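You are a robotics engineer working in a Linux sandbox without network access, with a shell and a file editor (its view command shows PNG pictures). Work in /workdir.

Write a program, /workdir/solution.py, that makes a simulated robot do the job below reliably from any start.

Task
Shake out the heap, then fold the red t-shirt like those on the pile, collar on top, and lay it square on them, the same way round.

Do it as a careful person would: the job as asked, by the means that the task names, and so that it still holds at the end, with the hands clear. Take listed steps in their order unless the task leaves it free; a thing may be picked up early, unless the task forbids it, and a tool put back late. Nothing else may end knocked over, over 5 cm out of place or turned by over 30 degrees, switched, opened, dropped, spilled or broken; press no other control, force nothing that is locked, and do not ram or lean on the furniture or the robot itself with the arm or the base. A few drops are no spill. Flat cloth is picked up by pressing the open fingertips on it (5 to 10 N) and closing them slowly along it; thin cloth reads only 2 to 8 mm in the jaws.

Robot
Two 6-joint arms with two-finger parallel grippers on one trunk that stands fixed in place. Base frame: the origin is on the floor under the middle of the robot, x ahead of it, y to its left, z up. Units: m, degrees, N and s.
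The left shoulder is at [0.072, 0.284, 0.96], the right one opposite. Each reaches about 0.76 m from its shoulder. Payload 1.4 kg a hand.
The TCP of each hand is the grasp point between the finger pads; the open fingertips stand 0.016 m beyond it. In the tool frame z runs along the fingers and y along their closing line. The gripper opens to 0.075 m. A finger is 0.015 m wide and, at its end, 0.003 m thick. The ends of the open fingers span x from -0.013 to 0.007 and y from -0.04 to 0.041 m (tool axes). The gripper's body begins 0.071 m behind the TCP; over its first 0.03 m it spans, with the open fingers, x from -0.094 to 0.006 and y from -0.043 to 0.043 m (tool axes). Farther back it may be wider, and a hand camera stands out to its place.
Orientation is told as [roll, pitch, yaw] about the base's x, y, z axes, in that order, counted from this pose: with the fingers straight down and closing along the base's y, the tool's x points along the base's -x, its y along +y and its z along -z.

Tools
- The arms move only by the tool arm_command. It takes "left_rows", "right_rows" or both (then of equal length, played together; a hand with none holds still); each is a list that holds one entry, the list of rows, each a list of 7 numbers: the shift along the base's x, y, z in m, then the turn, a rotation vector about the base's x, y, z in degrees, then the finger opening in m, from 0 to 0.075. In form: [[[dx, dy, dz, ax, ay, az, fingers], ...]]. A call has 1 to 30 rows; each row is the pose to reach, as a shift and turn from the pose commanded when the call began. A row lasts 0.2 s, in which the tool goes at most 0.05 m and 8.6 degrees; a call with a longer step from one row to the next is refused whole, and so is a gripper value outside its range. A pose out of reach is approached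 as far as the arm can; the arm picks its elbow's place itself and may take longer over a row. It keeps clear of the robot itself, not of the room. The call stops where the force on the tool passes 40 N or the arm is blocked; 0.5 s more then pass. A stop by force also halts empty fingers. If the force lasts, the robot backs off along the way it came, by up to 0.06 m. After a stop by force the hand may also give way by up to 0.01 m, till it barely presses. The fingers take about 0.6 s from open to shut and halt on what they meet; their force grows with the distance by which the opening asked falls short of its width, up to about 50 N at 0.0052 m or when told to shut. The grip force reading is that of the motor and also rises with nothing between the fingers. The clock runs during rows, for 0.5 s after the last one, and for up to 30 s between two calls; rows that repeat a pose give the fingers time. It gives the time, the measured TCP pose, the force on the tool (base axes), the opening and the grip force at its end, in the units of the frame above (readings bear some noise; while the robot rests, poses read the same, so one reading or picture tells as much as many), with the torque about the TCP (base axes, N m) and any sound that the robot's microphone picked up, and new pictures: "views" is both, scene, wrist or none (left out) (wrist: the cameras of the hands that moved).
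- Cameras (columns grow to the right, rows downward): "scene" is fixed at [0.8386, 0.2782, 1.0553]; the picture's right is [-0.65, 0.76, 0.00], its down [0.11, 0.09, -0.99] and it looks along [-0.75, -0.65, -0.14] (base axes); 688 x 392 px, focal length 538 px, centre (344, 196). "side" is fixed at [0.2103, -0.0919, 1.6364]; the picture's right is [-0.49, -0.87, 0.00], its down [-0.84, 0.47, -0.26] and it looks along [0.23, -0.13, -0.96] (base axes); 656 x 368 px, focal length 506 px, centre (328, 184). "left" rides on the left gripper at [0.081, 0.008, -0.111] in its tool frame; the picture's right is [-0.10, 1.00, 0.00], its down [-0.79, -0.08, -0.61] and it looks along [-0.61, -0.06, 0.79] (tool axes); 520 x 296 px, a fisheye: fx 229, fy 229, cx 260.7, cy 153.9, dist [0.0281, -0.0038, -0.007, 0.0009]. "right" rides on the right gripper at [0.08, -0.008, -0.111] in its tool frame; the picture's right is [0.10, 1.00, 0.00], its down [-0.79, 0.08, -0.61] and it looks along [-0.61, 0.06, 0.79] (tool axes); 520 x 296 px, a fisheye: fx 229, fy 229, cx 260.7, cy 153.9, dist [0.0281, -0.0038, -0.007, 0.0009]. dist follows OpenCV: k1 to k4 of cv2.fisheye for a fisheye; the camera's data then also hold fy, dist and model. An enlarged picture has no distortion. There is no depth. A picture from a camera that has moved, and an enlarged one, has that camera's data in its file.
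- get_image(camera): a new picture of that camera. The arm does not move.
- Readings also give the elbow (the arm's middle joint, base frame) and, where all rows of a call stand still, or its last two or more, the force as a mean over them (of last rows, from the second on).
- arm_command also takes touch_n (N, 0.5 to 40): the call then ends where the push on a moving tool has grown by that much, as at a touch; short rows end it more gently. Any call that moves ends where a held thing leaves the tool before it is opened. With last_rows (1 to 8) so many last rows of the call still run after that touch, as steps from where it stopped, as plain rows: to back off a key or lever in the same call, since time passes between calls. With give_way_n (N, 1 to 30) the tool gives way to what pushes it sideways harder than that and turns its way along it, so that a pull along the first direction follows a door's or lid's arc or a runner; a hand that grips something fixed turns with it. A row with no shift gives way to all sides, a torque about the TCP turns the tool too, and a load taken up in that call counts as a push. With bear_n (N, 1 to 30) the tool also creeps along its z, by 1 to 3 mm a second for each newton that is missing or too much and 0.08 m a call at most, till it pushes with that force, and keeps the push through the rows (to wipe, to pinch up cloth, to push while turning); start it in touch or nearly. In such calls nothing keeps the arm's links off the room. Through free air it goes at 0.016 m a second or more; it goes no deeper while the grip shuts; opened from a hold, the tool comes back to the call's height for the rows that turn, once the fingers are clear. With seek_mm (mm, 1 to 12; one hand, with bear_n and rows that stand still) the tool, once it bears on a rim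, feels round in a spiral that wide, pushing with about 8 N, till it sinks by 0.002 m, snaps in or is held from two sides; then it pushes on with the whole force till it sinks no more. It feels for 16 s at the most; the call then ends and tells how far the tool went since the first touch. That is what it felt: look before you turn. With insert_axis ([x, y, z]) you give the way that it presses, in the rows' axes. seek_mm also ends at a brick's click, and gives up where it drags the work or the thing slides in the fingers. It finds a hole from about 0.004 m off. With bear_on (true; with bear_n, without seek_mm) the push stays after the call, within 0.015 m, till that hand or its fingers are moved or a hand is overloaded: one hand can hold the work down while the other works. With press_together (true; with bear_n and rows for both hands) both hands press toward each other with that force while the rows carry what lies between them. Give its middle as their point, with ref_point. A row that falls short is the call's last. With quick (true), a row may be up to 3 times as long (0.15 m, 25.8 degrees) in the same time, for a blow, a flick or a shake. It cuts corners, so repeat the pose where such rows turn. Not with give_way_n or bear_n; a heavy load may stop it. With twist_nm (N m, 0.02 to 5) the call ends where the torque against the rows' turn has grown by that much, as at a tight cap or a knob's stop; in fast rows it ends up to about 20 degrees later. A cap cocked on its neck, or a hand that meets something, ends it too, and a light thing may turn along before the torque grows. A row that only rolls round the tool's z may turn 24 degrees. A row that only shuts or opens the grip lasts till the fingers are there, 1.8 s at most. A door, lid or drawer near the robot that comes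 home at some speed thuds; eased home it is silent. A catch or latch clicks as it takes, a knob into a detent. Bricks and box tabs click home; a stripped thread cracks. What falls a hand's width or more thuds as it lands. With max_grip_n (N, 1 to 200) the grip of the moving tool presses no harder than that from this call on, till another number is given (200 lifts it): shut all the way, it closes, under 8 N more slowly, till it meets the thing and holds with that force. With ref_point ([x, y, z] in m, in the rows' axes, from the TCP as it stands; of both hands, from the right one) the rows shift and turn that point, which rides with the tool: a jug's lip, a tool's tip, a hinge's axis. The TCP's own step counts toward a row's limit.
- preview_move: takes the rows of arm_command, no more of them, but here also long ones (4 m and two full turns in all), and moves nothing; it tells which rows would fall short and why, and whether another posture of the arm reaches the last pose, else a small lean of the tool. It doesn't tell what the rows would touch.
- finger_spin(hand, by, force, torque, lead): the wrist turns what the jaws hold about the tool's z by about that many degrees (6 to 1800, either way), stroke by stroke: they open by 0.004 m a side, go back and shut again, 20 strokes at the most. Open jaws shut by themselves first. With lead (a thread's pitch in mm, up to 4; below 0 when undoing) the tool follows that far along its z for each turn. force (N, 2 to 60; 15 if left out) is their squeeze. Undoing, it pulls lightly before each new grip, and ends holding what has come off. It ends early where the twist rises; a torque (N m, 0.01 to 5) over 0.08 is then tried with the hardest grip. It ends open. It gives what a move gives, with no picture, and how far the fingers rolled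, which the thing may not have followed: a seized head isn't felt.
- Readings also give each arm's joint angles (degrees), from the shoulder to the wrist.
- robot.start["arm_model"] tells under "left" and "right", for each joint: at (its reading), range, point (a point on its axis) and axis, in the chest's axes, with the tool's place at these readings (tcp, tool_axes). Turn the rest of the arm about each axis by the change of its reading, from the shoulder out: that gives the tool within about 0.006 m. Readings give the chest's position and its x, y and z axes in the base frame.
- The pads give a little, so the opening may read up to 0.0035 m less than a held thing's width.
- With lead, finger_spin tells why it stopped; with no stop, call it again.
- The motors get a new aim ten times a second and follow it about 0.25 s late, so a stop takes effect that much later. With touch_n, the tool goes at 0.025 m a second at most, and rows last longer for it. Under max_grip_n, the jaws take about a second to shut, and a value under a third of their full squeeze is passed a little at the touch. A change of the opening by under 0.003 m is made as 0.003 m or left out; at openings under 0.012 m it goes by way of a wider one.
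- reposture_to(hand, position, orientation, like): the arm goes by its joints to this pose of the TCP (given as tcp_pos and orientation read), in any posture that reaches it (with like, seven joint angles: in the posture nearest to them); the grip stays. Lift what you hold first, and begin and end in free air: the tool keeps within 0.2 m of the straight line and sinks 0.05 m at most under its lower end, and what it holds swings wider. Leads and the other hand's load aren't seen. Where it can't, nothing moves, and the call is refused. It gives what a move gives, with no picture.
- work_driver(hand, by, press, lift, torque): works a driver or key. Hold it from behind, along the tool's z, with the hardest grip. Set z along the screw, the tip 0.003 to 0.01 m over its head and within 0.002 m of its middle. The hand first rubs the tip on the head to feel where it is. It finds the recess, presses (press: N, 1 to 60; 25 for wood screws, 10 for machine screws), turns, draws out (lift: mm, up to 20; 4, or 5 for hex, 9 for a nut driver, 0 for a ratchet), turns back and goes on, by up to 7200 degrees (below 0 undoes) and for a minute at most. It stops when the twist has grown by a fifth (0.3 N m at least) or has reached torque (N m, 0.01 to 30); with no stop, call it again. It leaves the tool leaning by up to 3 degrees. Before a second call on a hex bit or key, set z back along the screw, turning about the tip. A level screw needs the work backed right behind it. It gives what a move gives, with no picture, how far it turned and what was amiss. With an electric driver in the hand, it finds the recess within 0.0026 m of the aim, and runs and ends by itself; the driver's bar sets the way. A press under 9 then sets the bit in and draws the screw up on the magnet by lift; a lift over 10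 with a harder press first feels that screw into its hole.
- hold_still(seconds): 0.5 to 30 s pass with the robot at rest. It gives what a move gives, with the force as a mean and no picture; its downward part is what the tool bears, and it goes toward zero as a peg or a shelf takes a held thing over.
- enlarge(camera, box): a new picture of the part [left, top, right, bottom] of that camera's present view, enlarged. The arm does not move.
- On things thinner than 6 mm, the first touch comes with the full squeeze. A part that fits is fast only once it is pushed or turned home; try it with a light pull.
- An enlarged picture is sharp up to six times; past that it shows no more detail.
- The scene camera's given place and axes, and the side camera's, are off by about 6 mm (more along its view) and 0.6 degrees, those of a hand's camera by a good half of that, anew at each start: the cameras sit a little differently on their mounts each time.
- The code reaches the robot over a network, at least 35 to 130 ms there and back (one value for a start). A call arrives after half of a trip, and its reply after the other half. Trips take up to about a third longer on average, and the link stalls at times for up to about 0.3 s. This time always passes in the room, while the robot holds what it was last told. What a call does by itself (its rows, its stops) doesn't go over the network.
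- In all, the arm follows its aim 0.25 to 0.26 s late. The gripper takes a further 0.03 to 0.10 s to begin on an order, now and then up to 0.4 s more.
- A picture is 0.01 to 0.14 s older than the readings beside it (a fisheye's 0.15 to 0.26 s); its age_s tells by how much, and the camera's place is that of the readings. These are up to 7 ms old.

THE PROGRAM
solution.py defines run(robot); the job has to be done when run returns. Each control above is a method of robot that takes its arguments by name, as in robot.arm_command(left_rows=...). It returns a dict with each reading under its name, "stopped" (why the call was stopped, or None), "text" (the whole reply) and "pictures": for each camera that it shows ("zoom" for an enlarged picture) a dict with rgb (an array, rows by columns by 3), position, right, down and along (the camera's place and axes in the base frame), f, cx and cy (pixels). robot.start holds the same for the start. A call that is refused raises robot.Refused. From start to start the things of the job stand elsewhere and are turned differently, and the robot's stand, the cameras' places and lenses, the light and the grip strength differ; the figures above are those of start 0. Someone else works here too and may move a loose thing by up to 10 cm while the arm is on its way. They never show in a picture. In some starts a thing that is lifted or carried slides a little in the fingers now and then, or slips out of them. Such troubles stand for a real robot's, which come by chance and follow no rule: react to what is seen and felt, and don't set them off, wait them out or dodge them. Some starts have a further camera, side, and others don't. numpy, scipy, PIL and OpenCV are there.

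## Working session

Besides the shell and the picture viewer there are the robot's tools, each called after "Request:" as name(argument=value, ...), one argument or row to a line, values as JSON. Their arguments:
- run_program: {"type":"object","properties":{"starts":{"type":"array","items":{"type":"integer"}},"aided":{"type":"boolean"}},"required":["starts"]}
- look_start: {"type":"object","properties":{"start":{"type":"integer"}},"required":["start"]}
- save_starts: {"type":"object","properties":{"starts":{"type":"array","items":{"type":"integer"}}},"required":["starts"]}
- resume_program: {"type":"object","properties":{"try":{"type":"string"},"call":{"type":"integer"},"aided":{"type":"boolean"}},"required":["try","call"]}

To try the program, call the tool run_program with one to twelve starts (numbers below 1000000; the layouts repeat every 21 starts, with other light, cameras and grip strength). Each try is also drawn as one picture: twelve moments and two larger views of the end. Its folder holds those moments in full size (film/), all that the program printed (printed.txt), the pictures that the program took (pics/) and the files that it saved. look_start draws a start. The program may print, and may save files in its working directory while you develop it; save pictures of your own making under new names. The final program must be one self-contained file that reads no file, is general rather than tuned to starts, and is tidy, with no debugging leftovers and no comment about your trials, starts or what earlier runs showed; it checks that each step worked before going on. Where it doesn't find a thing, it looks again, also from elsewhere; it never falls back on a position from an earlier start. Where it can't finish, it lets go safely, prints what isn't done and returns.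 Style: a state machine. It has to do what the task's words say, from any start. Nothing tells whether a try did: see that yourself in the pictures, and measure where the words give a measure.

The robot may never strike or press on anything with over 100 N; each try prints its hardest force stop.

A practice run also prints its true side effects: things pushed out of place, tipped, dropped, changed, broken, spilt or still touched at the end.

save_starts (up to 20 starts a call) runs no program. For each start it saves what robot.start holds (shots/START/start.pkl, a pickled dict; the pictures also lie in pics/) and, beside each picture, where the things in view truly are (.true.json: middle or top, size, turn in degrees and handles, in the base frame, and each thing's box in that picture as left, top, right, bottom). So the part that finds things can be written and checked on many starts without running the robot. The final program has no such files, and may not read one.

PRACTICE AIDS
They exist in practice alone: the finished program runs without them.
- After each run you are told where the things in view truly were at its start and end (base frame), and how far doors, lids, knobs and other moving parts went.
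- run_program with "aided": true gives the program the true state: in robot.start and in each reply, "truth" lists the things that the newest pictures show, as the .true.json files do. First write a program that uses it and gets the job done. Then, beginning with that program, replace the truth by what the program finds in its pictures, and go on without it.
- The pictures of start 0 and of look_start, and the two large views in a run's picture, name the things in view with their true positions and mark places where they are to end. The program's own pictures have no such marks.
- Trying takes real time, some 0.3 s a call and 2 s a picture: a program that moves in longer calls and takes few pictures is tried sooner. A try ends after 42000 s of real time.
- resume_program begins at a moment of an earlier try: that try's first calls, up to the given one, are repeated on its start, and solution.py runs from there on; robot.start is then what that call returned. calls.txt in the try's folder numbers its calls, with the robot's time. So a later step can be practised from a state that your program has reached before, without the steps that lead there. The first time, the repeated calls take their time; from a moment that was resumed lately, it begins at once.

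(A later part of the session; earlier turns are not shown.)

```bash
cd /workdir; cat src/p6_*.py src/p7_*.py
```

```text
# ---------------------------------------------------------- handling cloth

ASIDE = {h: forward(h, [-10, 0, 55, 82, 90, 0]) for h in HANDS}
PINCH_Z = TABLE_Z + 0.002


def other(hand):
    return HANDS[1 - HANDS.index(hand)]


def viewpoint(point):
    """The right hand's pose for looking down on this point, past the fingers."""
    outward = np.asarray(point) - BASE['right'][:2]
    past = min(np.degrees(0.19 / np.linalg.norm(outward)), 36)
    return forward('right', [min(heading(outward) + past, 62), 9, 33, 77, 105, -108])


def fingertips_at(hand, point, yaw=0., free=20., lean=0., room=4.):
    """A pose with the fingertips at the point, closing across `yaw` give or take `free`, and fairly upright."""
    options = [(abs(t - lean) + 30 * (d / max(free, 1)) ** 2, yaw + d, t)
               for d in np.arange(-free, free + 1, 5.) for t in range(-30, 47, 2)]
    for _, y, t in sorted(options):
        R = tool(y, t)
        p = np.asarray(point, float) - FINGERTIP * R[:, 2]
        if clear_of_trunk(p, R) and slack(hand, p, R) > room and slack(hand, p + 0.05 * UP, R) > 1:
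            return p, R
    raise Trouble(f'the {hand} hand cannot reach {np.round(point, 2)}')


def nearest_to(hand, point, yaw, free, lean=0.):
    """The same, but a point that is too far away is drawn in towards the shoulder."""
    inward = unit(at_height(BASE[hand] - point, 0))
    for distance in np.arange(0.004, 0.15, 0.008):
        try:
            fingertips_at(hand, point + (distance - 0.008) * inward, yaw, free, lean, room=2)
            return fingertips_at(hand, point + max(distance - 0.004, 0) * inward, yaw, free, lean, room=5)
        except Trouble:
            continue
    raise Trouble(f'the {hand} hand cannot reach {np.round(point, 2)}')


def crosswise(hand, point, axis, tilt=0., aside=20., room=4.):
    """A pose with the fingertips at the point that closes along `axis`.

    The fingers point towards the other hand, to keep the wrists apart, and forward by about `tilt`.
    """
    options = [(abs(t - tilt) + 0.7 * abs(inward - aside), t, inward) for t in range(-30, 91, 3) for inward in range(0, 66, 5)]
    for _, t, inward in sorted(options):
        R = rz(axis) @ ry(-t) @ tool(-90 * SIDE[hand], inward)
        p = np.asarray(point, float) - FINGERTIP * R[:, 2]
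        if slack(hand, p, R) > room:
            return p, R
    raise Trouble(f'the {hand} hand cannot reach {np.round(point, 2)}')


def raised(poses, height):
    return {h: (p + height * UP, R) for h, (p, R) in poses.items()}


def pinch(path, poses, opening=0.035, lift=0.015):
    """Press the open fingertips on the cloth, close them along it and raise it a little."""
    arms, hands = path.arms, list(poses)
    depth = {h: np.interp(np.linalg.norm((p - BASE[h])[:2]), [0.3, 0.5], [0.008, 0.011]) + arms.deeper[h]
             for h, (p, R) in poses.items()}
    path.fingers(opening, hands).to(raised(poses, 0.05), by_joints=True).to(raised(poses, 0.012), step=0.02)
    path.to({h: (p - depth[h] * UP, R) for h, (p, R) in poses.items()}, rows=3).by(-0.0005 * UP, hands)
    try:
        path.run()
        path.by(0.002 * UP, hands, opening=0.014, rows=3).by(0.001 * UP, hands, opening=0.).by(0.003 * UP, hands, rows=3)
        path.by((lift + 0.005) * UP, hands, step=0.02).run()
    except Trouble as trouble:
        for h in hands:
            arms.deeper[h] -= 0.003 * (h in str(trouble) and 'force' in str(trouble))
        raise
    for h in hands:
        if not arms.holds(h):
            arms.deeper[h] = min(arms.deeper[h] + 0.0015, 0.004)
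            raise Trouble(f'the {h} hand caught no cloth')


def let_go(path, hands=HANDS, opening=0.03):
    return path.by(0.001 * UP, hands, opening=opening).by(0.002 * UP, hands, rows=2)


def draw_back(path, hands=HANDS):
    return path.to({h: (path.at[h][0] - 0.05 * path.at[h][1][:, 2] + 0.02 * UP, path.at[h][1]) for h in hands}, step=0.03)


def abreast(x, z, lean, half_span, y=0.):
    return {h: leaning(h, [x, y + SIDE[h] * half_span, z], 0, lean) for h in HANDS}


def lift_and_stretch(arms):
    """Raise the cloth by the two pinches and part the hands until it is taut; returns half their distance."""
    left, right = (arms.aim[h][0] for h in HANDS)
    half_span = np.clip(np.linalg.norm(left - right) / 2, 0.125, 0.22)
    path = arms.path().to(abreast(0.43, 1.04, 45, half_span, (left[1] + right[1]) / 4))
    path.to(abreast(0.45, 1.26, 75, half_span)).run()
    path.to({h: (at_height([0.45, SIDE[h] * 0.27], 1.26), path.at[h][1]) for h in HANDS}, step=0.01).run(touch_n=5)
    return (arms.aim['left'][0][1] - arms.aim['right'][0][1]) / 2 - 0.006


def shake(arms, half_span):
    path = arms.path()
    for x, z in ((0.45, 1.26), (0.52, 1.17), (0.42, 1.29), (0.52, 1.17), (0.42, 1.29)):
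        path.to(abreast(x, z, 75, half_span), step=0.149, turn=25).wait(1)
    path.run(quick=True)


def fling(arms, half_span, end_x):
    """Swing the hanging shirt out over the table, draw it down flat towards the robot and let go."""
    path = arms.path()
    if arms.aim['left'][0][2] < 1:
        path.to(abreast(0.42, 1.0, 40, half_span))
    path.to(abreast(0.33, 1.22, 70, half_span)).run()
    for x, z, lean in ((0.42, 1.22, 70), (0.55, 1.21, 78), (0.66, 1.17, 82), (0.67, 1.15, 82), (0.67, 1.04, 74),
                       (0.63, 0.91, 54), (0.57, 0.83, 36)):
        path.to(abreast(x, z, lean, half_span), step=0.149, turn=25)
    path.run(quick=True)
    draw_back(let_go(path.to(abreast(end_x, TABLE_Z + 0.028, 10, half_span), step=0.035))).run()


def lay_sideways(arms, near_x, far_x):
    """Lay the hem, held by its corners, in line with the robot's view: the left hand's end far, the right hand's near."""
    def at(near, far, y, z):
        return {'left': leaning('left', [far, y, z], heading(np.array([far, y]) - BASE['left'][:2]), 30),
                'right': leaning('right', [near, y - 0.01, z], 35, 28)}

    path = arms.path().to(abreast(0.42, 1.0, 40, 0.145)).to(at(0.33, 0.55, -0.1, 1.17))
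    path.to(at(near_x - 0.02, far_x - 0.04, -0.18, 1.0)).to(at(near_x - 0.01, far_x - 0.03, -0.14, 0.84))
    path.to(at(near_x, far_x, 0., TABLE_Z + 0.026), step=0.035)
    draw_back(let_go(path)).run()


def fold_side(arms, shirt, hand, sleeve, hem):
    """Turn the side next to this hand over: it takes the sleeve and the other hand the corner of the hem."""
    side, helper = SIDE[hand], other(hand)

    def at(angle, above=0., beyond=0.):
        c, s = np.cos(np.radians(angle)), np.sin(np.radians(angle))

        def point(hold, line):
            arm = hold[1] - line
            return at_height(shirt.world([hold[0], side * (line + arm * c - beyond)]), PINCH_Z + above + 0.7 * arm * s)

        return {hand: nearest_to(hand, point(sleeve, FOLD_LINE), shirt.angle, 25 if angle else 15),
                helper: fingertips_at(helper, point(hem, hem[1] - 0.05), shirt.angle + side * (58 + angle / 15), 5, 28 + angle / 20)}

    waiting = leaning(helper, at_height(shirt.world([0.03, -side * 0.2]), 0.9))
    path = arms.path().fingers(0.035).to({hand: at(0, 0.1)[hand], helper: waiting}, by_joints=True)
    pinch(path, at(0), lift=0.012)
    for angle in (50, 90, 130, 165):
        path.to(at(angle, 0.01), step=0.035)
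    let_go(path.to(at(180, 0.012, -0.003)), opening=0.025).to(at(180, 0.02, 0.013)).by([-0.01, 0, 0.05], step=0.03)
    path.to({helper: waiting, hand: leaning(hand, at_height(shirt.world([0.22, side * 0.1]), 0.9), 0, 20)}, by_joints=True)
    path.to({hand: leaning(hand, at_height(shirt.world([0.1, side * 0.24]), 0.92))}, by_joints=True).run()


def across(frame, u, z, half, tilt=0., aside=20.):
    """Poses for both hands on the two sides of a strip, closing along it."""
    return {h: crosswise(h, at_height(frame.world([u, SIDE[h] * half]), z), frame.angle, tilt, aside) for h in HANDS}


def fold_hem_to_collar(arms, strip, half):
    """Draw the strip nearer by its hem, then turn the hem over to the collar."""
    half, start, end = half - 0.016, 0.012, 0.40
    path = arms.path().fingers(0.035).to(across(strip, start, PINCH_Z + 0.08, half + 0.04), by_joints=True)
    pinch(path, across(strip, start, PINCH_Z, half))
    strip = strip.moved([min(0.225 - strip.origin[0], 0), 0])
    path.to(across(strip, start, 0.765, half), step=0.03)
    for share, z, tilt in ((0.08, 0.83, 0), (0.25, 0.89, -10), (0.5, 0.915, -20), (0.78, 0.87, -30), (0.93, 0.81, -30), (1, 0.78, -30)):
        path.to(across(strip, start + share * (end - start), z, half, tilt), step=0.04)
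    let_go(path).to(across(strip, end + 0.025, 0.795, half, -30)).by(0.06 * UP)
    path.to({h: (path.at[h][0] + [-0.08, SIDE[h] * 0.08, 0.03], path.at[h][1]) for h in HANDS}).run()


def swing_round(arms, parcel, near_x):
    """Pinch the left end of the fold and lead it round, so that the folded shirt trails half round on the table."""
    def at(point, turn, z):
        azimuth = heading(point - BASE['right'][:2])
        for lean in range(0, 50, 2):
            R = tool(azimuth, lean, parcel.angle - 60 + turn - azimuth)
            p = at_height(point, z) - FINGERTIP * R[:, 2]
            if slack('right', p, R) > 4:
                break
        return {'right': (p, R)}

    hold, radius, first_turn = parcel.world(parcel.half * [-1, 1] + [0.018, -0.02]), 0.16, 30
    path = arms.path('right')
    pinch(path, at(hold, 0, PINCH_Z + 0.006), opening=0.05, lift=0.012)
    nearest = np.array([near_x, 0.085])
    path.to(at(nearest, first_turn, TABLE_Z + 0.02), step=0.025)
    pivot = nearest - radius * towards(parcel.angle + 140 + first_turn)
    for turn in np.linspace(first_turn, 180 - parcel.angle, 11)[1:]:
        path.to(at(pivot + radius * towards(parcel.angle + 140 + turn), turn, TABLE_Z + 0.02), step=0.025)
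    draw_back(let_go(path.wait(1), ['right']), ['right']).run()


def lay_on_pile(arms, fold, z, inward, pile):
    """Lift the folded shirt by its fold and lay it on the pile, the collar first and facing up.

    `fold` lies in the middle of the fold, at height z, and heads away from the robot;
    the shirt lies beyond it (inward 1) or before it (inward -1).
    """
    def at(frame, u, height, tilt, half=0.074):
        return across(frame, u, height, half, tilt, 35)

    path = arms.path().fingers(0.05).to(at(fold, 0.016 * inward, z + 0.09, 15 * inward, 0.11), by_joints=True)
    pinch(path, at(fold, 0.016 * inward, z + 0.008, 15 * inward), opening=0.05, lift=0.02)
    for u, height in ((0.04, 0.13), (0.1, 0.23), (0.08, 0.28)):
        path.to(at(fold, u * inward, z + height, 10), step=0.04)
    collar = pile.moved([PARCEL_LENGTH / 2 + 0.012, 0])
    path.to(at(collar, 0.04, PILE_TOP + PARCEL_LENGTH + 0.02, 10), step=0.04).wait(1)
    path.to(at(collar, 0.035, PILE_TOP + PARCEL_LENGTH - 0.01, 10), step=0.02).wait(2)
    for angle in (20, 40, 60, 78, 90):
        c, s = abs(np.cos(np.radians(angle))), np.sin(np.radians(angle))
        path.to(at(collar, 0.035 - (PARCEL_LENGTH + 0.02) * s ** 1.35,
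                   PILE_TOP + 0.018 + (PARCEL_LENGTH - 0.028) * c ** 1.35, 10 + angle / 4.5), step=0.03)
    let_go(path.wait(2), opening=0.035).to(at(collar, -PARCEL_LENGTH - 0.015, PILE_TOP + 0.05, 30), step=0.02).by(0.06 * UP)
    path.by([0, 0.12, 0.04], ['left']).run()


# ------------------------------------------------ sliding the tray and pile
#
# The pile lies where only the right hand reaches, and only two hands can lay the shirt neatly. So the pile is
# towed in by a fingertip on its top and, once the shirt lies on it, pushed back by two fingertips at its side.
# Either way it runs on an arc whose curvature grows with the distance between its middle and the line of force.
# Places are rows of (x, y, angle).

SHOULDER = BASE['right'][:2]
TOWED_RADIUS, PUSHED_RADIUS = 0.112, 0.095
TOW_AREA = np.array([0.072, 0.053])
PUSH_REACH = (([20, 40, 60, 80, 94, 98], [0.675, 0.65, 0.605, 0.545, 0.51, 0]),
              ([58, 62, 80, 100, 120, 140, 160], [0, 0.59, 0.54, 0.485, 0.44, 0.405, 0.38]))
TRAY_PARKING, TRAY_STOPOVER = Frame(0.805, -0.39, 0), Frame(0.56, 0.07, 80)


def wall_pose(wall, above=0.):
    return at_height(wall.origin, TABLE_Z + 0.042 + above), tool(wall.angle, 46)


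def tray_grip(tray, goal):
    """A hand and a place on the tray's walls that it reaches both before and after the slide, or None."""
    length, width = tray.half
    holds = [((-length + 0.045, width - 0.002), 0), ((length - 0.045, width - 0.002), 180),
             ((-length + 0.002, width - 0.045), -90), ((length - 0.002, width - 0.045), -90)]
    for hand in ('right', 'left'):
        for hold in holds:
            poses = [wall_pose(place.moved(*hold), above) for place in (tray, goal) for above in (0, 0.08)]
            if all(slack(hand, p + 0.006 * unit(BASE[hand] - p), R) > 1 and clear_of_trunk(p, R) for p, R in poses):
                return hand, hold


def slide_tray(arms, tray, goal):
    """Pinch the tray's wall and slide it to the goal or, if no grip allows that, to a stopover; returns where to."""
    goal = goal if tray_grip(tray, goal) else TRAY_STOPOVER
    if not tray_grip(tray, goal):
        raise Trouble('the tray is out of reach')
    hand, hold = tray_grip(tray, goal)
    start, end = tray.moved(*hold), goal.moved(*hold)

    def at(wall, above=0.):
        return {hand: wall_pose(wall, above)}

    path = arms.path(hand).fingers(0.045).to(at(start, 0.08), by_joints=True).to(at(start), step=0.02)
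    path.fingers(0.).wait(1).run(max_grip_n=15)
    if not arms.holds(hand):
        raise Trouble("the fingers missed the tray's wall")
    if hand == 'right' and np.linalg.norm(end.origin - start.origin) > 0.2:
        azimuth = 0.7 * max(heading(wall.origin - SHOULDER) for wall in (start, end))
        path.to(at(Frame(*SHOULDER + 0.63 * towards(azimuth), azimuth + 25), 0.002), step=0.03, turn=6)
    path.to(at(end, 0.002), step=0.03, turn=6).wait(1).run()
    let_go(path, [hand], 0.04).to(at(end, 0.08), step=0.03).run(max_grip_n=200)
    return Box(*goal.place, tray.half)


def on_arc(start, end, share):
    """The place after this share of the arc from start to end."""
    turn = end[..., 2] - start[..., 2]
    scale = share * np.sinc(share * turn / 360) / np.sinc(turn / 360)
    chord = turned(end[..., :2] - start[..., :2], (share - 1) * turn / 2) * scale[..., None]
    return start + np.concatenate([chord, share * turn[..., None]], -1)


def course_of(start, end):
    """The way that the pile's middle goes along the arc, in the pile's own axes, and its turn in radians."""
    turn = end[..., 2] - start[..., 2]
    return turned(end[..., :2] - start[..., :2], -start[..., 2] - turn / 2) / np.sinc(turn / 360)[..., None], np.radians(turn)


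def tow_holds(start, end, half):
    """Where on the pile to press for each arc, and a cost that is infinite where it can't be done."""
    course, turn = course_of(start, end)
    length = np.linalg.norm(course, axis=-1) + 1e-9
    course = course / length[..., None]
    ahead = np.linspace(-0.06, 0.08, 8)[:, None]
    holds = ahead[..., None] * course + (TOWED_RADIUS ** 2 * turn / length)[..., None] * course[..., ::-1] * [1, -1]
    costs = np.where((abs(holds) < TOW_AREA).all(-1), length * (2 + 40 * np.maximum(0.03 - ahead, 0)), np.inf)
    for share in (0, 0.5, 1):
        place = on_arc(start, end, share)
        point = place[..., :2] + turned(holds, place[..., 2])
        reach = np.linalg.norm(point - SHOULDER, axis=-1)
        costs += np.where((point[..., 0] > 0.28) & (reach < 0.675), 4 * np.maximum(reach - 0.58, 0), np.inf)
    best = costs.argmin(0), np.arange(len(turn))
    return holds[best], costs[best]


def push_holds(start, end, half):
    """For each arc: where on the pile's side to push, heading which way and with which roll of the hand; and the cost."""
    course, turn = course_of(start, end)
    face = np.round(heading(course) / 90)
    ahead, aside = (turned(course, -90 * face) + 1e-9).T
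    depth, width = np.where(face % 2, half[1], half[0]), np.where(face % 2, half[0], half[1])
    line = -(PUSHED_RADIUS ** 2 * turn + depth * aside) / ahead
    offset = np.clip(line, 0.058 - width, width - 0.058)
    hold = turned(np.column_stack([-depth, offset]), 90 * face)
    slant, beside = abs(aside / ahead) / 0.45, abs(line - offset) / 0.025
    costs = np.where((slant < 1) & (beside < 1), 2 * ahead + 0.5 * slant ** 4 + 0.5 * beside ** 4, np.inf) + [[0], [0.3]]
    for share in (0, 0.5, 1):
        place = on_arc(start, end, share)
        point, direction = place[:, :2] + turned(hold, place[:, 2]), place[:, 2] + 90 * face
        across_arm = abs(wrap(direction - heading(point - SHOULDER)))
        spare = np.array([np.interp(across_arm, *reach) for reach in PUSH_REACH]) - np.linalg.norm(point - SHOULDER, axis=-1)
        behind = point[:, 0] - (0.16 if share else 0.19) * np.cos(np.radians(direction))
        costs += np.where((spare > 0) & (behind > TRUNK_FRONT + 0.02), 5 * np.maximum(0.03 - spare, 0), np.inf)
    return np.column_stack([hold, 90 * face, 180 * costs.argmin(0)]), costs.min(0)


def plan_slide(pile, goal, tolerance, holds_for, allowed):
    """The first arc, as (hold, end), of the cheapest way to the goal; None if it is best to stay.

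    Random arcs are added backwards from the goal; of the places they start at, the best in each neighbourhood is kept.
    """
    def arcs(starts, ends):
        holds, costs = holds_for(starts, ends, pile.half)
        free = allowed(on_arc(starts, ends, 0.33)) & allowed(on_arc(starts, ends, 0.67)) & allowed(ends)
        length, turn = np.linalg.norm((ends - starts)[:, :2], axis=1), abs(ends - starts)[:, 2]
        return holds, np.where(free & (length < 0.3) & (turn < 100), 1 + costs, np.inf)

    def off_goal(places):
        off = places - goal
        return ((off[..., :2] / tolerance[:2]) ** 2).sum(-1) + (wrap(off[..., 2]) / tolerance[2]) ** 2

    random = np.random.default_rng(0)
    close = goal + random.normal(size=(1500, 3)) * tolerance * random.uniform(0, 2, (1500, 1))
    places, to_go = close, off_goal(close)
    for _ in range(5):
        parents = random.integers(len(places), size=20000)
        length = random.uniform(0.02, 0.3, len(parents))
        turn = random.uniform(-1, 1, len(parents)) * np.minimum(750 * length, 100)
        starts = places[parents] + np.column_stack([length[:, None] * towards(random.uniform(0, 360, len(parents))), turn])
        places, to_go = np.vstack([places, starts]), np.r_[to_go, to_go[parents] + arcs(starts, places[parents])[1]]
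        order = np.argsort(to_go)[:np.isfinite(to_go).sum()]
        cells = np.round(places[order] / [0.02, 0.02, 10]) @ [1e6, 1e3, 1]
        keep = order[np.unique(cells, return_index=True)[1]]
        places, to_go = places[keep], to_go[keep]
    ends, to_go = np.vstack([close, places]), np.r_[off_goal(close), to_go]
    ends[:, 2] = pile.angle + wrap(ends[:, 2] - pile.angle)
    holds, costs = arcs(np.broadcast_to(pile.place, ends.shape), ends)
    best = (costs + to_go).argmin()
    return (holds[best], ends[best]) if costs[best] + to_go[best] < off_goal(pile.place) else None


def tow(arms, hold, start, end):
    """Press on the pile at `hold` and lead it along the arc, turning the fingers with it."""
    places = [on_arc(start, end, share) for share in np.linspace(0, 1, 7)]
    points = [Frame(*place).world(hold) for place in places]
    spin = np.array([place[2] - heading(point - SHOULDER) for place, point in zip(places, points)])

    def at(i, above=None):
        outward = points[i] - SHOULDER
        depth = np.interp(np.linalg.norm(outward), [0.25, 0.33, 0.48, 0.62], [0.012, 0.018, 0.027, 0.038])
        for lean in range(10, 60, 2):
            R = tool(heading(outward), lean, np.clip(spin[i] - spin[3], -60, 60))
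            p = at_height(points[i], PILE_TOP) - FINGERTIP * R[:, 2]
            if slack('right', p - depth * UP, R) > 4:
                break
        return {'right': (p + (-depth if above is None else above) * UP, R)}

    path = arms.path('right').fingers(0.)
    path.to(at(0, 0.08), by_joints=True).to(at(0, 0.012), step=0.025).to(at(0), step=0.015).wait(1)
    for i in range(1, len(points)):
        path.to(at(i), step=0.03)
    path.wait(1).to(at(-1, 0.02), step=0.02).to(at(-1, 0.08)).run()


def push(arms, hold, start, end):
    """Push the pile's lowest shirt with both open fingertips along the arc."""
    leans = range(30, 13, -2) if hold[3] else sorted(range(18, 47, 2), key=lambda lean: abs(lean - 38))

    def at(share, back=0., above=0.):
        contact = Frame(*on_arc(start, end, share)).moved(hold[:2], hold[2])
        tips = at_height(contact.world([-back - (0.006 if hold[3] else 0.01), 0]), TABLE_Z + 0.009 + above)
        poses = [(tips - FINGERTIP * R[:, 2], R) for R in (tool(contact.angle, lean, hold[3]) for lean in leans)]
        return {'right': next((pose for pose in poses if slack('right', *pose) > 3), poses[0])}

    path = arms.path('right').fingers(0.075)
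    path.to(at(0, 0.035, 0.12), by_joints=True).to(at(0, 0.035, 0.03), step=0.035).to(at(0, 0.035), step=0.015).run()
    path.to(at(0), step=0.02).run()
    for share in np.linspace(0, 1, 7)[1:]:
        path.to(at(share, -0.005 * share), step=0.025, turn=6)
        if share in (0.5, 1): path.run()
    path.to(at(1, 0.03, 0.01), step=0.025).to(at(1, 0.04, 0.12)).run()
```

```bash
cd /workdir; cat src/p8_*.py; cat src/harness.py ed.py; ls -la /tmp/bash_jobs.*/ | head; ls /tmp/*.py
```

```text
# ----------------------------------------------------------------- the job

MIDDLE, RIGHT, FAR_RIGHT = np.array([(0.48, 0.), (0.5, -0.33), (0.52, -0.72)])
WORK_AREA = Box(0.55, 0., 0, [0.35, 0.24])
CLEAR_NECKLINE = 4.5
MOST_VISITS = {'inspect_shirt': 14, 'fetch_pile': 12, 'return_pile': 14}


class Job:
    """A state machine: each state looks, checks what was done before, takes one step and returns the next state."""

    def __init__(self, robot):
        self.arms, self.eyes = Arms(robot), Eyes(robot)
        self.visits = Counter()
        self.tray = self.tray_home = self.pile = self.pile_home = None
        self.shirt_at, self.shirt, self.parcel = RIGHT, None, None
        self.hem_shakes, self.other_face, self.sideways = 0, None, None
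        self.pile_away, self.stacked, self.given_up = False, False, False
        self.not_done = []

    def run(self):
        state = self.find_table
        while state:
            self.visits[state.__name__] += 1
            if self.visits[state.__name__] > MOST_VISITS.get(state.__name__, 6):
                state = self.give_up(state)
                continue
            try:
                state = state()
            except Trouble as trouble:
                print(f'{state.__name__}: {trouble}')
                self.free_hands()
        print('Not done: ' + '; '.join(self.not_done) if self.not_done else 'The shirt lies folded on the pile.')

    def give_up(self, state):
        """Note what is left undone and go on to what can still be put back."""
        if state == self.finish:
            return None
        if state == self.return_tray:
            self.not_done.append('the tray is not back in its place')
            return self.finish
        if state == self.return_pile:
            self.not_done.append('the pile is not back in its place')
        else:
            self.not_done.append(f'the shirt is not folded on the pile ({state.__name__} failed)')
        self.given_up = True
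        if self.pile_away and state != self.return_pile:
            return self.return_pile
        return self.return_tray if self.tray_home else self.finish

    def free_hands(self):
        """Put down whatever the hands still hold, and raise them."""
        arms = self.arms
        for _ in range(3):
            try:
                path = arms.path()
                carrying = [h for h in HANDS if arms.holds(h) and arms.aim[h][0][2] > TABLE_Z + 0.2]
                if len(carrying) == 1:
                    idle = other(carrying[0])
                    path.fingers(0.04, [idle]).to({idle: ASIDE[idle]}, by_joints=True)
                for x, z, lean in ((0.55, 1.15, 75), (0.56, 0.9, 45), (self.hem_x + 0.06, 0.78, 10)) if carrying else ():
                    poses = abreast(x, z, lean, 0.125 * (len(carrying) - 1), 0.05 * self.pile_away)
                    path.to({h: poses[h] for h in carrying})
                low = [h for h in HANDS if path.at[h][0][2] < TABLE_Z + 0.2]
                draw_back(let_go(path), low).by(0.04 * UP, low).run(max_grip_n=200)
                return arms.get_in_step()
            except Trouble as trouble:
                print(f'freeing the hands: {trouble}')

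    # ---- looking

    @property
    def hem_x(self):
        """How far from the robot to lay the hem."""
        return np.clip(self.eyes.corner[0] + 0.025, 0.26, 0.41)

    def look(self, point):
        goals = {'right': viewpoint(point)}
        if np.linalg.norm(self.arms.aim['left'][0] - ASIDE['left'][0]) > 0.02:
            goals['left'] = ASIDE['left']
        path = self.arms.path(*goals).to(goals, by_joints=True, opening=0.).wait(2)
        return self.eyes.survey(path.run(views='wrist'), 'right')

    def find(self, name, finder, point):
        """Look for a thing where it should be, then all along the table; returns it and the view."""
        for place in (point, point + [0, 0.12], point - [0, 0.12], MIDDLE, RIGHT, FAR_RIGHT):
            view = self.look(place)
            thing = finder(self.eyes, view)
            if thing:
                return thing, view
        raise Trouble(f'the {name} is not to be seen')

    def find_shirt(self):
        cloth, view = self.find('shirt', find_cloth, self.shirt_at)
        middle = cloth.points.mean(0)
        if cloth.top.in_sight(cloth.outline).mean() < 0.95 and np.linalg.norm(middle - self.shirt_at) > 0.04:
            cloth, view = self.find('shirt', find_cloth, middle)
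        self.shirt_at = cloth.points.mean(0)
        return cloth, view

    # ---- making room

    def find_table(self):
        arms, eyes = self.arms, self.eyes
        if not eyes.calibrate(arms.reply):
            swing = 12 * self.visits['find_table']
            goals = {'left': forward('left', [swing - 30, 2, 44, 81, 60, 112]), 'right': viewpoint(MIDDLE - [0, swing / 500])}
            if not eyes.calibrate(arms.path().to(goals, by_joints=True, opening=0.).wait(2).run(views='wrist')):
                raise Trouble("the table's corner is not to be seen")
        near, left = eyes.corner
        goals = {'left': leaning('left', [max(near + 0.02, 0.27), left - 0.08, 0.83], 0, -16), 'right': viewpoint(MIDDLE)}
        eyes.calibrate(arms.path().to(goals, by_joints=True, opening=0.).wait(2).run(views='wrist'))
        return self.park_tray

    def park_tray(self):
        """Slide the tray out of the only place that both hands reach."""
        self.tray = self.find('tray', find_tray, self.tray.origin if self.tray else MIDDLE)[0].lengthwise(45)
        if WORK_AREA.gap(self.tray.place, self.tray.half) > 0:
            return self.inspect_shirt
        self.tray_home = self.tray_home or self.tray
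        self.tray = slide_tray(self.arms, self.tray, TRAY_PARKING)
        return self.park_tray

    # ---- spreading the shirt out

    def inspect_shirt(self):
        """Judge how the shirt lies, and take the step that brings it nearer to lying flat on its face."""
        cloth, view = self.find_shirt()
        sideways, self.sideways = self.sideways, None
        if sideways is not None:
            return self.shake_by_hem(cloth, [cloth.tip(125, sideways[0]), cloth.tip(55, sideways[1])])
        length = np.ptp(cloth.outline[:, 0])
        (near_hem, near_likeness), (far_hem, far_likeness) = cloth.hem(0), cloth.hem(180)
        if length > 0.35 and near_likeness > max(0.45, far_likeness) and self.hem_shakes < 4:
            left, right = corners = sorted(near_hem, key=lambda tip: -tip[1])
            self.shirt, half = cloth.body(Frame(*(left + right) / 2, heading(left - right) - 90), HALF_WIDTH)
            flaw = cloth.flaw(self.shirt, half)
            if not flaw and self.face_up(cloth, view):
                return self.turn_over(cloth, corners)
            if flaw or abs(self.shirt.angle) > 8 or np.linalg.norm(self.shirt.origin - [self.hem_x, 0]) > 0.05:
                print(f'shaking again: {flaw or "it lies out of place"}')
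                return self.shake_by_hem(cloth, corners)
            return self.fold_left
        if length > 0.19 and far_likeness > 0.45 and self.hem_shakes < 4:
            return self.shake_by_hem(cloth, sorted(far_hem, key=lambda tip: -tip[1]))
        return self.shake_by_ends(cloth)

    def face_up(self, cloth, view):
        """Whether the front of the collar shows; once both faces have been seen, it is the one that shows it better."""
        clearness = neckline(self.eyes, view, cloth.neck(self.shirt), CLOTH_Z)
        face_up = clearness > (CLEAR_NECKLINE if self.other_face is None else self.other_face)
        if face_up:
            self.other_face = clearness
        return face_up

    def grips(self, cloth, tips, inset, yaws, free, lean=0.):
        return {h: fingertips_at(h, at_height(cloth.inside(tip, inset), PINCH_Z), yaw, free, lean)
                for h, tip, yaw in zip(HANDS, tips, yaws)}

    def take(self, poses, opening):
        path = self.arms.path().fingers(opening)
        path.to({h: (p + [0, SIDE[h] * 0.04, 0.13], R) for h, (p, R) in poses.items()}, by_joints=True)
        pinch(path, poses, opening, lift=0.03)
        self.shirt_at = MIDDLE

    def shake_by_ends(self, cloth):
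        """Take the heap by the two tips that lie farthest apart and shake it out."""
        self.hem_shakes, self.other_face = 0, None
        pairs = cloth.far_ends()
        for tips in pairs[:max(3, len(pairs) // 15)]:
            tips = sorted(tips, key=lambda tip: -tip[1])
            try:
                poses = self.grips(cloth, tips, 0.008, [heading(tip - BASE[h][:2]) for h, tip in zip(HANDS, tips)], 30)
            except Trouble:
                continue
            self.take(poses, 0.03)
            half_span = lift_and_stretch(self.arms)
            shake(self.arms, half_span)
            fling(self.arms, half_span, max(0.28, self.eyes.corner[0] - 0.03))
            return self.inspect_shirt
        return self.draw_to_middle(cloth)

    def draw_to_middle(self, cloth):
        """Only one hand reaches the shirt: it lays it where both do."""
        hand = 'left' if self.shirt_at[1] > 0 else 'right'
        tip = cloth.tip(heading(np.array([self.hem_x, 0]) - self.shirt_at))
        point = at_height(cloth.inside(tip, 0.012), PINCH_Z)
        path = self.arms.path().to({other(hand): ASIDE[other(hand)]}, by_joints=True)
        pinch(path, {hand: fingertips_at(hand, point, heading(point - BASE[hand]), 60)}, lift=0.03)
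        path.to({hand: leaning(hand, [self.hem_x + 0.12, -SIDE[hand] * 0.06, 0.79], SIDE[hand] * -40)}, step=0.035)
        draw_back(let_go(path, [hand]), [hand]).run()
        self.shirt_at = MIDDLE
        return self.inspect_shirt

    def shake_by_hem(self, cloth, corners):
        self.hem_shakes += 1
        in_line = abs(corners[0][1] - corners[1][1]) < 0.12
        try:
            poses = self.grips(cloth, corners, 0.014, *(((-50, 40), 15, 26) if in_line else ((0, 0), 25)))
        except Trouble:
            return self.shake_by_ends(cloth)
        self.take(poses, 0.04)
        fling(self.arms, HALF_WIDTH - 0.012, self.hem_x + 0.015)
        return self.inspect_shirt

    def turn_over(self, cloth, corners):
        """Lay the hem down sideways, so that the hands can then change corners."""
        self.take(self.grips(cloth, corners, 0.014, (0, 0), 25), 0.04)
        near_x = max(self.hem_x + 0.015, 0.29)
        far_x = min(near_x + 0.28, 0.645)
        lay_sideways(self.arms, near_x, far_x)
        self.hem_shakes, self.sideways = 0, np.array([(near_x, 0), (far_x, 0)])
        return self.inspect_shirt

    # ---- folding

    def start_over(self, flaw):
        print(f'starting over: {flaw}')
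        self.hem_shakes, self.stacked = 0, False
        return self.return_pile if self.pile_away else self.inspect_shirt

    def fold_left(self):
        return self.fold('left', self.fold_right)

    def fold_right(self):
        return self.fold('right', self.fold_in_half)

    def fold(self, hand, then):
        cloth, side = self.find_shirt()[0], SIDE[hand]
        shirt = self.shirt = cloth.follow(self.shirt, side)
        flaw = cloth.flaw_of_side(shirt, side) or hand == 'right' and cloth.flaw_of_fold(shirt, 1)
        if flaw:
            return self.start_over(flaw)
        fold_side(self.arms, shirt, hand, cloth.sleeve_hold(shirt, side), cloth.hem_corner(shirt, side) + [0.016, -0.011])
        return then

    def fold_in_half(self):
        cloth = self.find_shirt()[0]
        strip, half = cloth.body(self.shirt, FOLD_LINE)
        strip = Frame(*strip.origin, heading(cloth.neck(self.shirt).origin - strip.origin))
        flaw = cloth.flaw_of_fold(strip, 1) or cloth.flaw_of_fold(strip, -1)
        if flaw:
            return self.start_over(flaw)
        fold_hem_to_collar(self.arms, strip, max(half, 0.08))
        self.shirt_at = np.array([0.55, strip.origin[1]])
        return self.turn_round

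    def find_parcel(self, angle):
        """The folded shirt, headed for its collar, which lies roughly this way; None if it has come undone."""
        view = self.find_shirt()[1]
        parcel = find_parcel(self.eyes, view, TABLE_Z)
        parcel = parcel and parcel.turned_to(angle)
        return parcel if parcel and (abs(2 * parcel.half - [PARCEL_LENGTH, 2 * FOLD_LINE]) < 0.03).all() else None

    def turn_round(self):
        """Turn the folded shirt so that, flipped onto the pile, it has its collar where the pile's are."""
        parcel = self.find_parcel(0)
        if not parcel:
            return self.start_over('the folded shirt is not square')
        swing_round(self.arms, parcel, max(0.29, self.eyes.corner[0] - 0.02))
        self.shirt_at = MIDDLE
        return self.check_turn

    def check_turn(self):
        self.parcel = self.find_parcel(180)
        if not self.parcel or abs(wrap(self.parcel.angle - 180)) > 25:
            return self.start_over('the folded shirt did not turn as a whole')
        return self.fetch_pile

    # ---- stacking

    def slide_pile(self, goal, tolerance, holds_for, move, obstacles):
        """Slide the pile one arc further; returns False once it is at the goal, or can't come nearer."""
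        def allowed(places):
            free = [box.gap(places, self.pile.half) > 0.02 for box in obstacles if box]
            return np.all(free + [places[:, 0] > self.eyes.corner[0] + 0.05], axis=0)

        plan = plan_slide(self.pile, goal, np.array(tolerance), holds_for, allowed)
        if plan:
            self.pile_away = True
            move(self.arms, plan[0], self.pile.place, plan[1])
            self.pile = Box(*plan[1], self.pile.half)
        return bool(plan)

    def fetch_pile(self):
        pile, view = self.find('pile', find_pile, self.pile.origin if self.pile else FAR_RIGHT)
        if not self.pile_away:
            pile = pile.lengthwise(0)
            ends = [neckline(self.eyes, view, pile.moved([sign * pile.half[0], 0], 90 - 90 * sign), PILE_TOP) for sign in (1, -1)]
            self.pile = self.pile_home = pile.turned_to(pile.angle + (180 if ends[1] > max(2 * ends[0], CLEAR_NECKLINE) else 0))
        self.pile = Box(*pile.lengthwise(self.pile.angle).place, self.pile_home.half)
        beside = self.parcel.corners()[:, 1].min() - self.pile.half[1] - 0.045
        goal = np.array([max(0.42, self.eyes.corner[0] + 0.08), min(beside, -0.22), 0])
        if self.slide_pile(goal, (0.02, 0.015, 6), tow_holds, tow, [self.tray, self.parcel]):
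            return self.fetch_pile
        if np.linalg.norm(self.pile.origin - goal[:2]) > 0.06:
            raise Trouble('the pile cannot be brought within reach of both hands')
        return self.stack

    def stack(self):
        parcel = self.find_parcel(self.parcel.angle)
        if not parcel:
            return self.start_over('the folded shirt has come undone')
        lay_on_pile(self.arms, parcel.moved([-parcel.half[0], 0], -180 * np.sign(parcel.angle)), TABLE_Z, -1, self.pile)
        return self.check_stack

    def check_stack(self):
        parcel = find_parcel(self.eyes, self.look(self.pile.origin), PILE_TOP)
        parcel = parcel and parcel.turned_to(self.pile.angle)
        if not parcel or (abs(parcel.half - self.pile.half) > 0.02).any():
            self.shirt_at = self.pile.origin
            return self.start_over('the shirt came undone on the pile')
        if abs(self.pile.local(parcel.corners()) - self.pile.local(self.pile.corners())).max() > 0.03 and self.visits['check_stack'] < 3:
            lay_on_pile(self.arms, parcel.moved([-parcel.half[0], 0]), PILE_TOP, 1, self.pile)
            return self.check_stack
        self.stacked = True
        return self.return_pile

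    # ---- tidying up

    def return_pile(self):
        pile = self.find('pile', find_stack if self.stacked else find_pile, self.pile.origin)[0]
        self.pile = Box(*pile.turned_to(self.pile.angle).place, self.pile_home.half)
        if self.slide_pile(self.pile_home.place, (0.014, 0.014, 7), push_holds, push, [self.tray]):
            return self.return_pile
        if np.linalg.norm(self.pile.origin - self.pile_home.origin) > 0.045:
            raise Trouble('the pile cannot be pushed to its place')
        self.pile_away = False
        return self.return_tray if self.stacked or self.given_up else self.inspect_shirt

    def return_tray(self):
        home = self.tray_home
        if home:
            self.tray = self.find('tray', find_tray, self.tray.origin)[0].lengthwise(45)
        if not home or np.linalg.norm(self.tray.origin - home.origin) < 0.025 and abs(self.tray.angle - home.angle) < 14:
            return self.finish
        self.tray = slide_tray(self.arms, self.tray, home)
        return self.return_tray

    def finish(self):
        self.arms.path().to(ASIDE, by_joints=True, opening=0.04).run()


def run(robot):
    Job(robot).run()
"""Dev harness: logs states, keeps replies, can begin at a given state."""
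from dev import *
import prog
from prog import *
prog.print=log
class Stop(Exception): pass
def show(x):
    if isinstance(x,Box): return f'Box({x.place} {2*x.half})'
    if isinstance(x,Frame): return f'Frame({x.place})'
    if isinstance(x,(Arms,Eyes,View,Cloth,Path,dict)) or callable(x): return '.'
    if isinstance(x,float): return '%.3f'%x
    if isinstance(x,(tuple,list)): return '('+', '.join(map(show,x))+')'
    return str(x)
def spy(name):
    f=getattr(prog,name)
    def g(*a,**k):
        if name.startswith(('find','neckline','plan')):
            r=f(*a,**k); log('   ',name,*map(show,a),'->',show(r) if not isinstance(r,Cloth) else 'area %.3f len %.3f hem %.2f %.2f'%(r.area,np.ptp(r.outline[:,0]),r.hem(0)[1],r.hem(180)[1])); return r
        log('  >',name,*map(show,a)); return f(*a,**k)
    setattr(prog,name,g)
for n in 'find_tray find_pile find_stack find_parcel find_cloth neckline plan_slide slide_tray tow push swing_round lay_on_pile fold_side fold_hem_to_collar fling lay_sideways'.split(): spy(n)
def spy_method(name):
    f=getattr(Job,name)
    def g(s,*a,**k): log('  >>',name,*map(show,a)); return f(s,*a,**k)
    setattr(Job,name,g)
for n in 'shake_by_ends shake_by_hem draw_to_middle turn_over take'.split(): spy_method(n)
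_flaw=Cloth.flaw
def flaw(s,frame,half):
    r=_flaw(s,frame,half); log('    flaw',show(frame),'half %.3f'%half,'neck',frame.local(s.neck(frame).origin),'sleeves',[round(s.extent(frame,k,ARMPIT-.03,LENGTH),3) for k in(1,-1)],r); return r
Cloth.flaw=flaw
STATES='find_table park_tray inspect_shirt fold_left fold_right fold_in_half turn_round check_turn fetch_pile stack check_stack return_pile return_tray finish'.split()
def go(robot,begin=None,stop=(),cls=Job,minutes=600):
    t0=time.time()
    rec=Rec(robot); job=rec.job=cls(rec)
    def wrap_state(name,f):
        def g():
            log('==',name,'call',rec.n,'t %.0f'%job.arms.reply['t'],'min %.0f'%((time.time()-t0)/60))
            if name in stop or time.time()-t0>60*minutes: raise Stop
            return f()
        g.__name__=name; return g
    for n in STATES: setattr(job,n,wrap_state(n,getattr(job,n)))
    if begin:
        def find_table(): return begin(job)
        job.find_table=find_table
    try: job.run()
    except Stop: pass
    except Exception:
        import traceback; log(traceback.format_exc()); print('CRASH')
    return job
def old_calibration(job,*specs):
    for run,n in specs: job.eyes.calibrate(load(run)[n][3])
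def edit(f,*pairs):
    f='/workdir/src/'+f; s=open(f).read()
    for a,b in pairs:
        if isinstance(a,tuple): i=s.index(a[0]); j=s.index(a[1],i) if a[1] else len(s); s=s[:i]+b+s[j:]
        else:
            assert a in s,(f,a); s=s.replace(a,b)
    open(f,'w').write(s)
total 12
drwx------  3 agent agent 4096 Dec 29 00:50 .
drwxrwxrwt 20 root  root  4096 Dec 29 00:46 ..
drwx------  2 agent agent 4096 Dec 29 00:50 f5b4b2235d97
/tmp/a.py
/tmp/c1.py
/tmp/c2.py
/tmp/f1.py
/tmp/fit.py
/tmp/k1.py
/tmp/k2.py
/tmp/k3.py
/tmp/k4.py
/tmp/p6_old.py
/tmp/t.py
/tmp/t1.py
/tmp/t2.py
/tmp/t3.py
/tmp/t4.py
/tmp/t5.py
/tmp/t6.py
/tmp/t7.py
/tmp/t8.py
/tmp/v.py
/tmp/v1.py
```

```bash
cd /workdir; cat /tmp/k1.py; cat seq.py; cat src/dev.py; cat fake.py; cat solution.py; nproc; free -g
```

```text
import sys; sys.path.insert(0,'/workdir/src'); sys.path.insert(0,'/workdir')
from fake import *
f=Fake('016_start13:0'); A=Arms(f)
class C:
    offset=lambda *a:np.zeros(2)
    sleeve_hold=lambda *a:np.array([.32,.21])
    hem_corner=lambda *a:np.array([0,.16])
    inside=lambda s,t,i:np.array(t)
C=C(); J=Job(f); J.arms=A
def test(name,fn,pt=MIDDLE):
    A.path().to({'left':ASIDE['left'],'right':viewpoint(pt)},by_joints=True,opening=0.).run()
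    f.bad=[]; f.close=[]; f.n=0; t=f.r['t']
    try: fn(); A.path().to({'left':ASIDE['left'],'right':viewpoint(pt)},by_joints=True,opening=0.).run(); e=''
    except Exception as x: e=repr(x)
    print(name,'t %.0f'%(f.r['t']-t),e,'bad',len(f.bad),[(b[:3],b[3].round(2),None if b[4] is None else b[4].round()) for b in f.bad[:2]],f.close)
if __name__=='__main__':
  for e in(.2,.25,.3,.35,.4):
    J.eyes.corner=np.array([e,.35]); hx=J.hem_x; print('hem_x',hx)
    S=Frame(hx,0,0); T=lambda *p:[np.array(q) for q in p]
    def span(v):
        def st(s): s.half_span=v
        Spread.stretch=st
    span(.148)
    test(' fling',lambda:J.shake_by_hem(C,T((hx+.01,.15),(hx+.01,-.15))))
    test(' turn',lambda:J.turn_over(C,T((hx+.01,.15),(hx+.01,-.15))))
    a,b=J.sideways_ends(); test(' swap',lambda:J.shake_by_hem(C,T((a+.005,0),(b,0)),(-40,40),15,26))
    span(.22)
    test(' heap',lambda:J.shake_by_ends(C,[T((e+.06,-.19),(e+.135,-.35))]))
    test(' sleeves',lambda:J.shake_by_ends(C,[T((min(hx+.33,.66),.22),(min(hx+.33,.66),-.22))]))
    span(.27); test(' diag',lambda:J.shake_by_ends(C,[T((hx+.3,.22),(hx+.03,-.15))]))
    for h in HANDS: test(' fold '+h,lambda:fold_side(A,C,S,h))
    test(' half',lambda:fold_hem_to_collar(A,C,S,.085))
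    test(' swing',lambda:swing_round(A,C,Box(.54,-.02,-4,[.102,.087]),max(.29,hx-.045)))
    P=Box(max(.42,hx+.055),-.24,2,[.102,.087])
    test(' lay',lambda:lay_on_pile(A,C,Frame(max(.29,hx-.045)+.3,-.02,3),TABLE_Z,-1,P))
    test(' relay',lambda:lay_on_pile(A,C,P.moved([-.1,0]),PILE_TOP,1,P))
"""seq.py RUN N,N.. [max per row] : one row of shirt top views per start -> view/a.jpg"""
import sys,os; sys.path.insert(0,'/workdir'); 
from tops import *
run=sys.argv[1]; K=int(sys.argv[3]) if len(sys.argv)>3 else 9; skip=int(sys.argv[4]) if len(sys.argv)>4 else 0; ims=[]
for s in sys.argv[2].split(','):
    R=f'{run}_start{s}'; txt=open(f'/workdir/runs/{R}/log.txt').read().split('\n'); calls={}; n=0
    for i,l in enumerate(txt):
        if l.startswith('#'): n=int(l[1:].split()[0])
        if 'find_cloth' in l: calls[n]=next((x.split()[1].replace('shake_by_','') for x in txt[i+1:i+5] if x.startswith(('  >','=='))),'')
    row=[]; last=None; L=load(R)
    for n,E,v in surveys(R,list(calls)):
        t=next((t for t in L[n][3].get('truth',[]) if t['name'].startswith('red')),None)
        if t and last is not None and abs(np.array(t['own_corners'])-last).max()<.01: continue
        last=t and np.array(t['own_corners']); y=0 if not t or abs(t['centre'][1])<.15 else t['centre'][1]
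        top=E.top(v,CLOTH_Z,(.19,.87,y-.29,y+.29),.58/(1600//K)); im=picture(top)
        if t:
            for c,col in zip(t['own_corners']+[t['neck']],((0,255,0),(255,0,0),(0,160,0),(255,160,0),(0,255,255))): cv2.circle(im,tuple(px(top,c)),3,col,-1)
        cv2.putText(im,f"{s} #{n} {t and t['lies_open']} {calls[n]}",(2,11),0,.4,(255,0,0),1); row.append(im)
    row=row[skip:skip+K]; ims+=row+[np.zeros_like(im)]*(K-len(row))
if os.path.exists('view/a.jpg'): os.remove('view/a.jpg')
sheet(ims,K)
import sys,time,pickle,re,os
sys.path.insert(0,'/workdir/src')
import numpy as np, cv2
np.set_printoptions(precision=3,suppress=True,linewidth=200)
def log(*a):
    with open('log.txt','a') as f: print(*a,file=f)
def start_no(): return int(re.search(r'start(\d+)',os.getcwd()).group(1))
class Rec:
    """Dev wrapper: logs and keeps every reply."""
    def __init__(s,robot):
        s._r=robot; s.start=robot.start; s.Refused=robot.Refused; s.n=0; s.T={}; s.job=None; s.dump('start',{},robot.start)
    def dump(s,name,kw,r):
        for t in r.get('truth',[]): s.T[t['name']]=t
        with open('rec.pkl','ab') as f: pickle.dump((s.n,name,kw,r),f)
    def __getattr__(s,name):
        def call(**kw):
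            t=time.time(); r=getattr(s._r,name)(**kw); s.n+=1; s.dump(name,kw,r)
            if name=='arm_command':
                extra=[l for l in r['text'].split('\n') if l and not l.startswith(('t:','left_','right_','chest','left joint','right joint'))]
                o=f"#{s.n} t{r['t']:.1f} {time.time()-t:.0f}s"
                for h in('left','right'):
                    if h+'_rows' in kw: o+=f" | {h[0]} {np.array(r[h+'_tcp_pos'])} F{np.array(r[h+'_force']).round().astype(int)} w{r[h+'_gripper_width']*1000:.1f} g{r[h+'_grip_force']:.0f}"
                log(o,r['stopped'] or '',*extra)
                for t in r.get('truth',[]):
                    if not kw.get('views'): break
                    if t['name'].startswith('red'): log('     truth red',t.get('centre'),t.get('own_corners'),t.get('neck'),t.get('lies_open'),t.get('top_z'))
                    else: log('     truth',t['name'][:13],t.get('centre'),t.get('yaw'),t.get('tilt'))
            return r
        return call
def load(run):
    o=[]
    with open(f'/workdir/runs/{run}/rec.pkl','rb') as f:
        while True:
            try: o.append(pickle.load(f))
            except EOFError: return o
def picture(top): return (np.clip(top.rgb[::-1,::-1,::-1],0,1.4)*180).astype(np.uint8).copy()
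def px(top,p): return (np.array(top.rgb.shape[1::-1])-1-((np.asarray(p)[...,:2]-top.origin)/top.cell)[...,::-1]).round().astype(np.int32)
def sheet(ims,cols,out='/workdir/view/a.jpg'):
    H=max(i.shape[0] for i in ims); W=max(i.shape[1] for i in ims); ims=[np.pad(i,((0,H-i.shape[0]),(0,W-i.shape[1]),(0,0))) for i in ims]
    while len(ims)%cols: ims.append(np.zeros_like(ims[0]))
    cv2.imwrite(out,np.vstack([np.hstack(ims[i:i+cols]) for i in range(0,len(ims),cols)]))
"""Kinematic stand-in to catch crashes and unreachable rows: python3 fake.py RUN:CALL ..."""
import sys,os,pickle,runpy,re,json,glob; sys.path.insert(0,'/workdir/src')
from dev import *
import prog; from prog import *
sys.path.insert(0,'/workdir'); from coll import arm_gap,body_gap
class Fake:
    class Refused(Exception): pass
    def __init__(s,spec):
        T={}; run,c=spec.split(':'); L=load(run); L=L[:int(c)+1] if int(c)>=0 else L; s.start={}; pics={}
        for _,_,_,r in L:
            s.start.update(r); pics.update(r.get('pictures',{}))
            for t in r.get('truth',[]): T[t['name']]=t
        pics.setdefault('zoom',pics['scene']); s.start['pictures']=pics
        s.start['truth']=list(T.values()); s.start['stopped']=None; s.start['text']=''; s.r=dict(s.start); s.t0=s.r['t']; s.p={h:read_pose(s.r,h) for h in HANDS}; s.bad=[]; s.close=[]; s.n=0
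    def arm_command(s,**kw):
        r=s.r=dict(s.r); s.n+=1; seq={h:[s.p[h]]*31 for h in HANDS}
        for h in HANDS:
            if h+'_rows' not in kw: continue
            rows=np.array(kw[h+'_rows'][0]); k=3 if kw.get('quick') else 1; prev=np.zeros(7)
            for i,w in enumerate(rows):
                assert np.linalg.norm(w[:3]-prev[:3])<=.05*k and np.linalg.norm(to_rotvec(from_rotvec(w[3:6])@from_rotvec(prev[3:6]).T))<=8.6*k,('step',h); prev=w
                p,R=s.p[h][0]+w[:3],from_rotvec(w[3:6])@s.p[h][1]
                seq[h][i]=(p,R)
                if slack(h,p,R)<0: s.bad.append((s.n,h,i,p,inverse(h,p,R)))
            s.p[h]=p,R; r[h+'_tcp_pos']=list(p); r[h+'_orientation']=list(Rotation.from_matrix(R@DOWN).as_euler('xyz',degrees=True)); r[h+'_gripper_width']=max(w[6],.003)
        ok=[i for i in range(len(rows)) if all(inverse(h,*seq[h][i]) is not None for h in HANDS)]
        if ok:
            g=min((arm_gap({h:seq[h][i] for h in HANDS}),i) for i in ok); b=min((body_gap(h,*seq[h][i]),i,h) for i in ok for h in HANDS)
            if g[0]<.025 or b[0]<.015: s.close.append(f'call {s.n} arm {g[0]:.3f}@{g[1]} body {b[0]:.3f}@{b[1]}{b[2][0]}')
        r['t']=r['t']+.2*len(rows)+.6; return r
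    def __getattr__(s,n): return lambda **kw:s.r
if __name__=='__main__':
  for spec in sys.argv[1:]:
    n=re.search(r'(\d+)(:-?\d+)?$',spec).group(1); d=f'/tmp/fake_start{n}'; os.makedirs(d,exist_ok=True); os.chdir(d); os.system('rm -f *'); f=Fake(spec)
    if os.path.exists('/tmp/patch.py'): exec(open('/tmp/patch.py').read())
    try: runpy.run_path('/workdir/solution.py')['run'](f)
    except Exception as e:
        import traceback; print(n,[l.strip()[:130] for l in traceback.format_exc().splitlines() if "File" in l or "Error" in l or 'Trouble' in l][-5:])
    print(spec,'t %.0f'%(f.r['t']-f.t0),len(f.bad),f.bad[:3],f.close)
import sys; sys.path.insert(0,'/workdir/src')
from harness import *
prog.MOST_VISITS.update(inspect_shirt=10,fetch_pile=7,return_pile=8,stack=2)
def run(robot):
    go(robot,minutes=125)
2
               total        used        free      shared  buff/cache   available
Mem:               3           0           3           0           0           3
Swap:              0           0           0
```

```bash
cd /workdir; python3 seq.py 027 21,22,23,25,27,28 8; ls runs | tail -20
```

```text
023_start181
023_start34
023_start55
023_start76
023_start97
024_start13
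025_start13
026_start13
027_start21
027_start22
027_start23
027_start25
027_start27
027_start28
027_start29
027_start31
027_start32
027_start34
027_start35
027_start39
```

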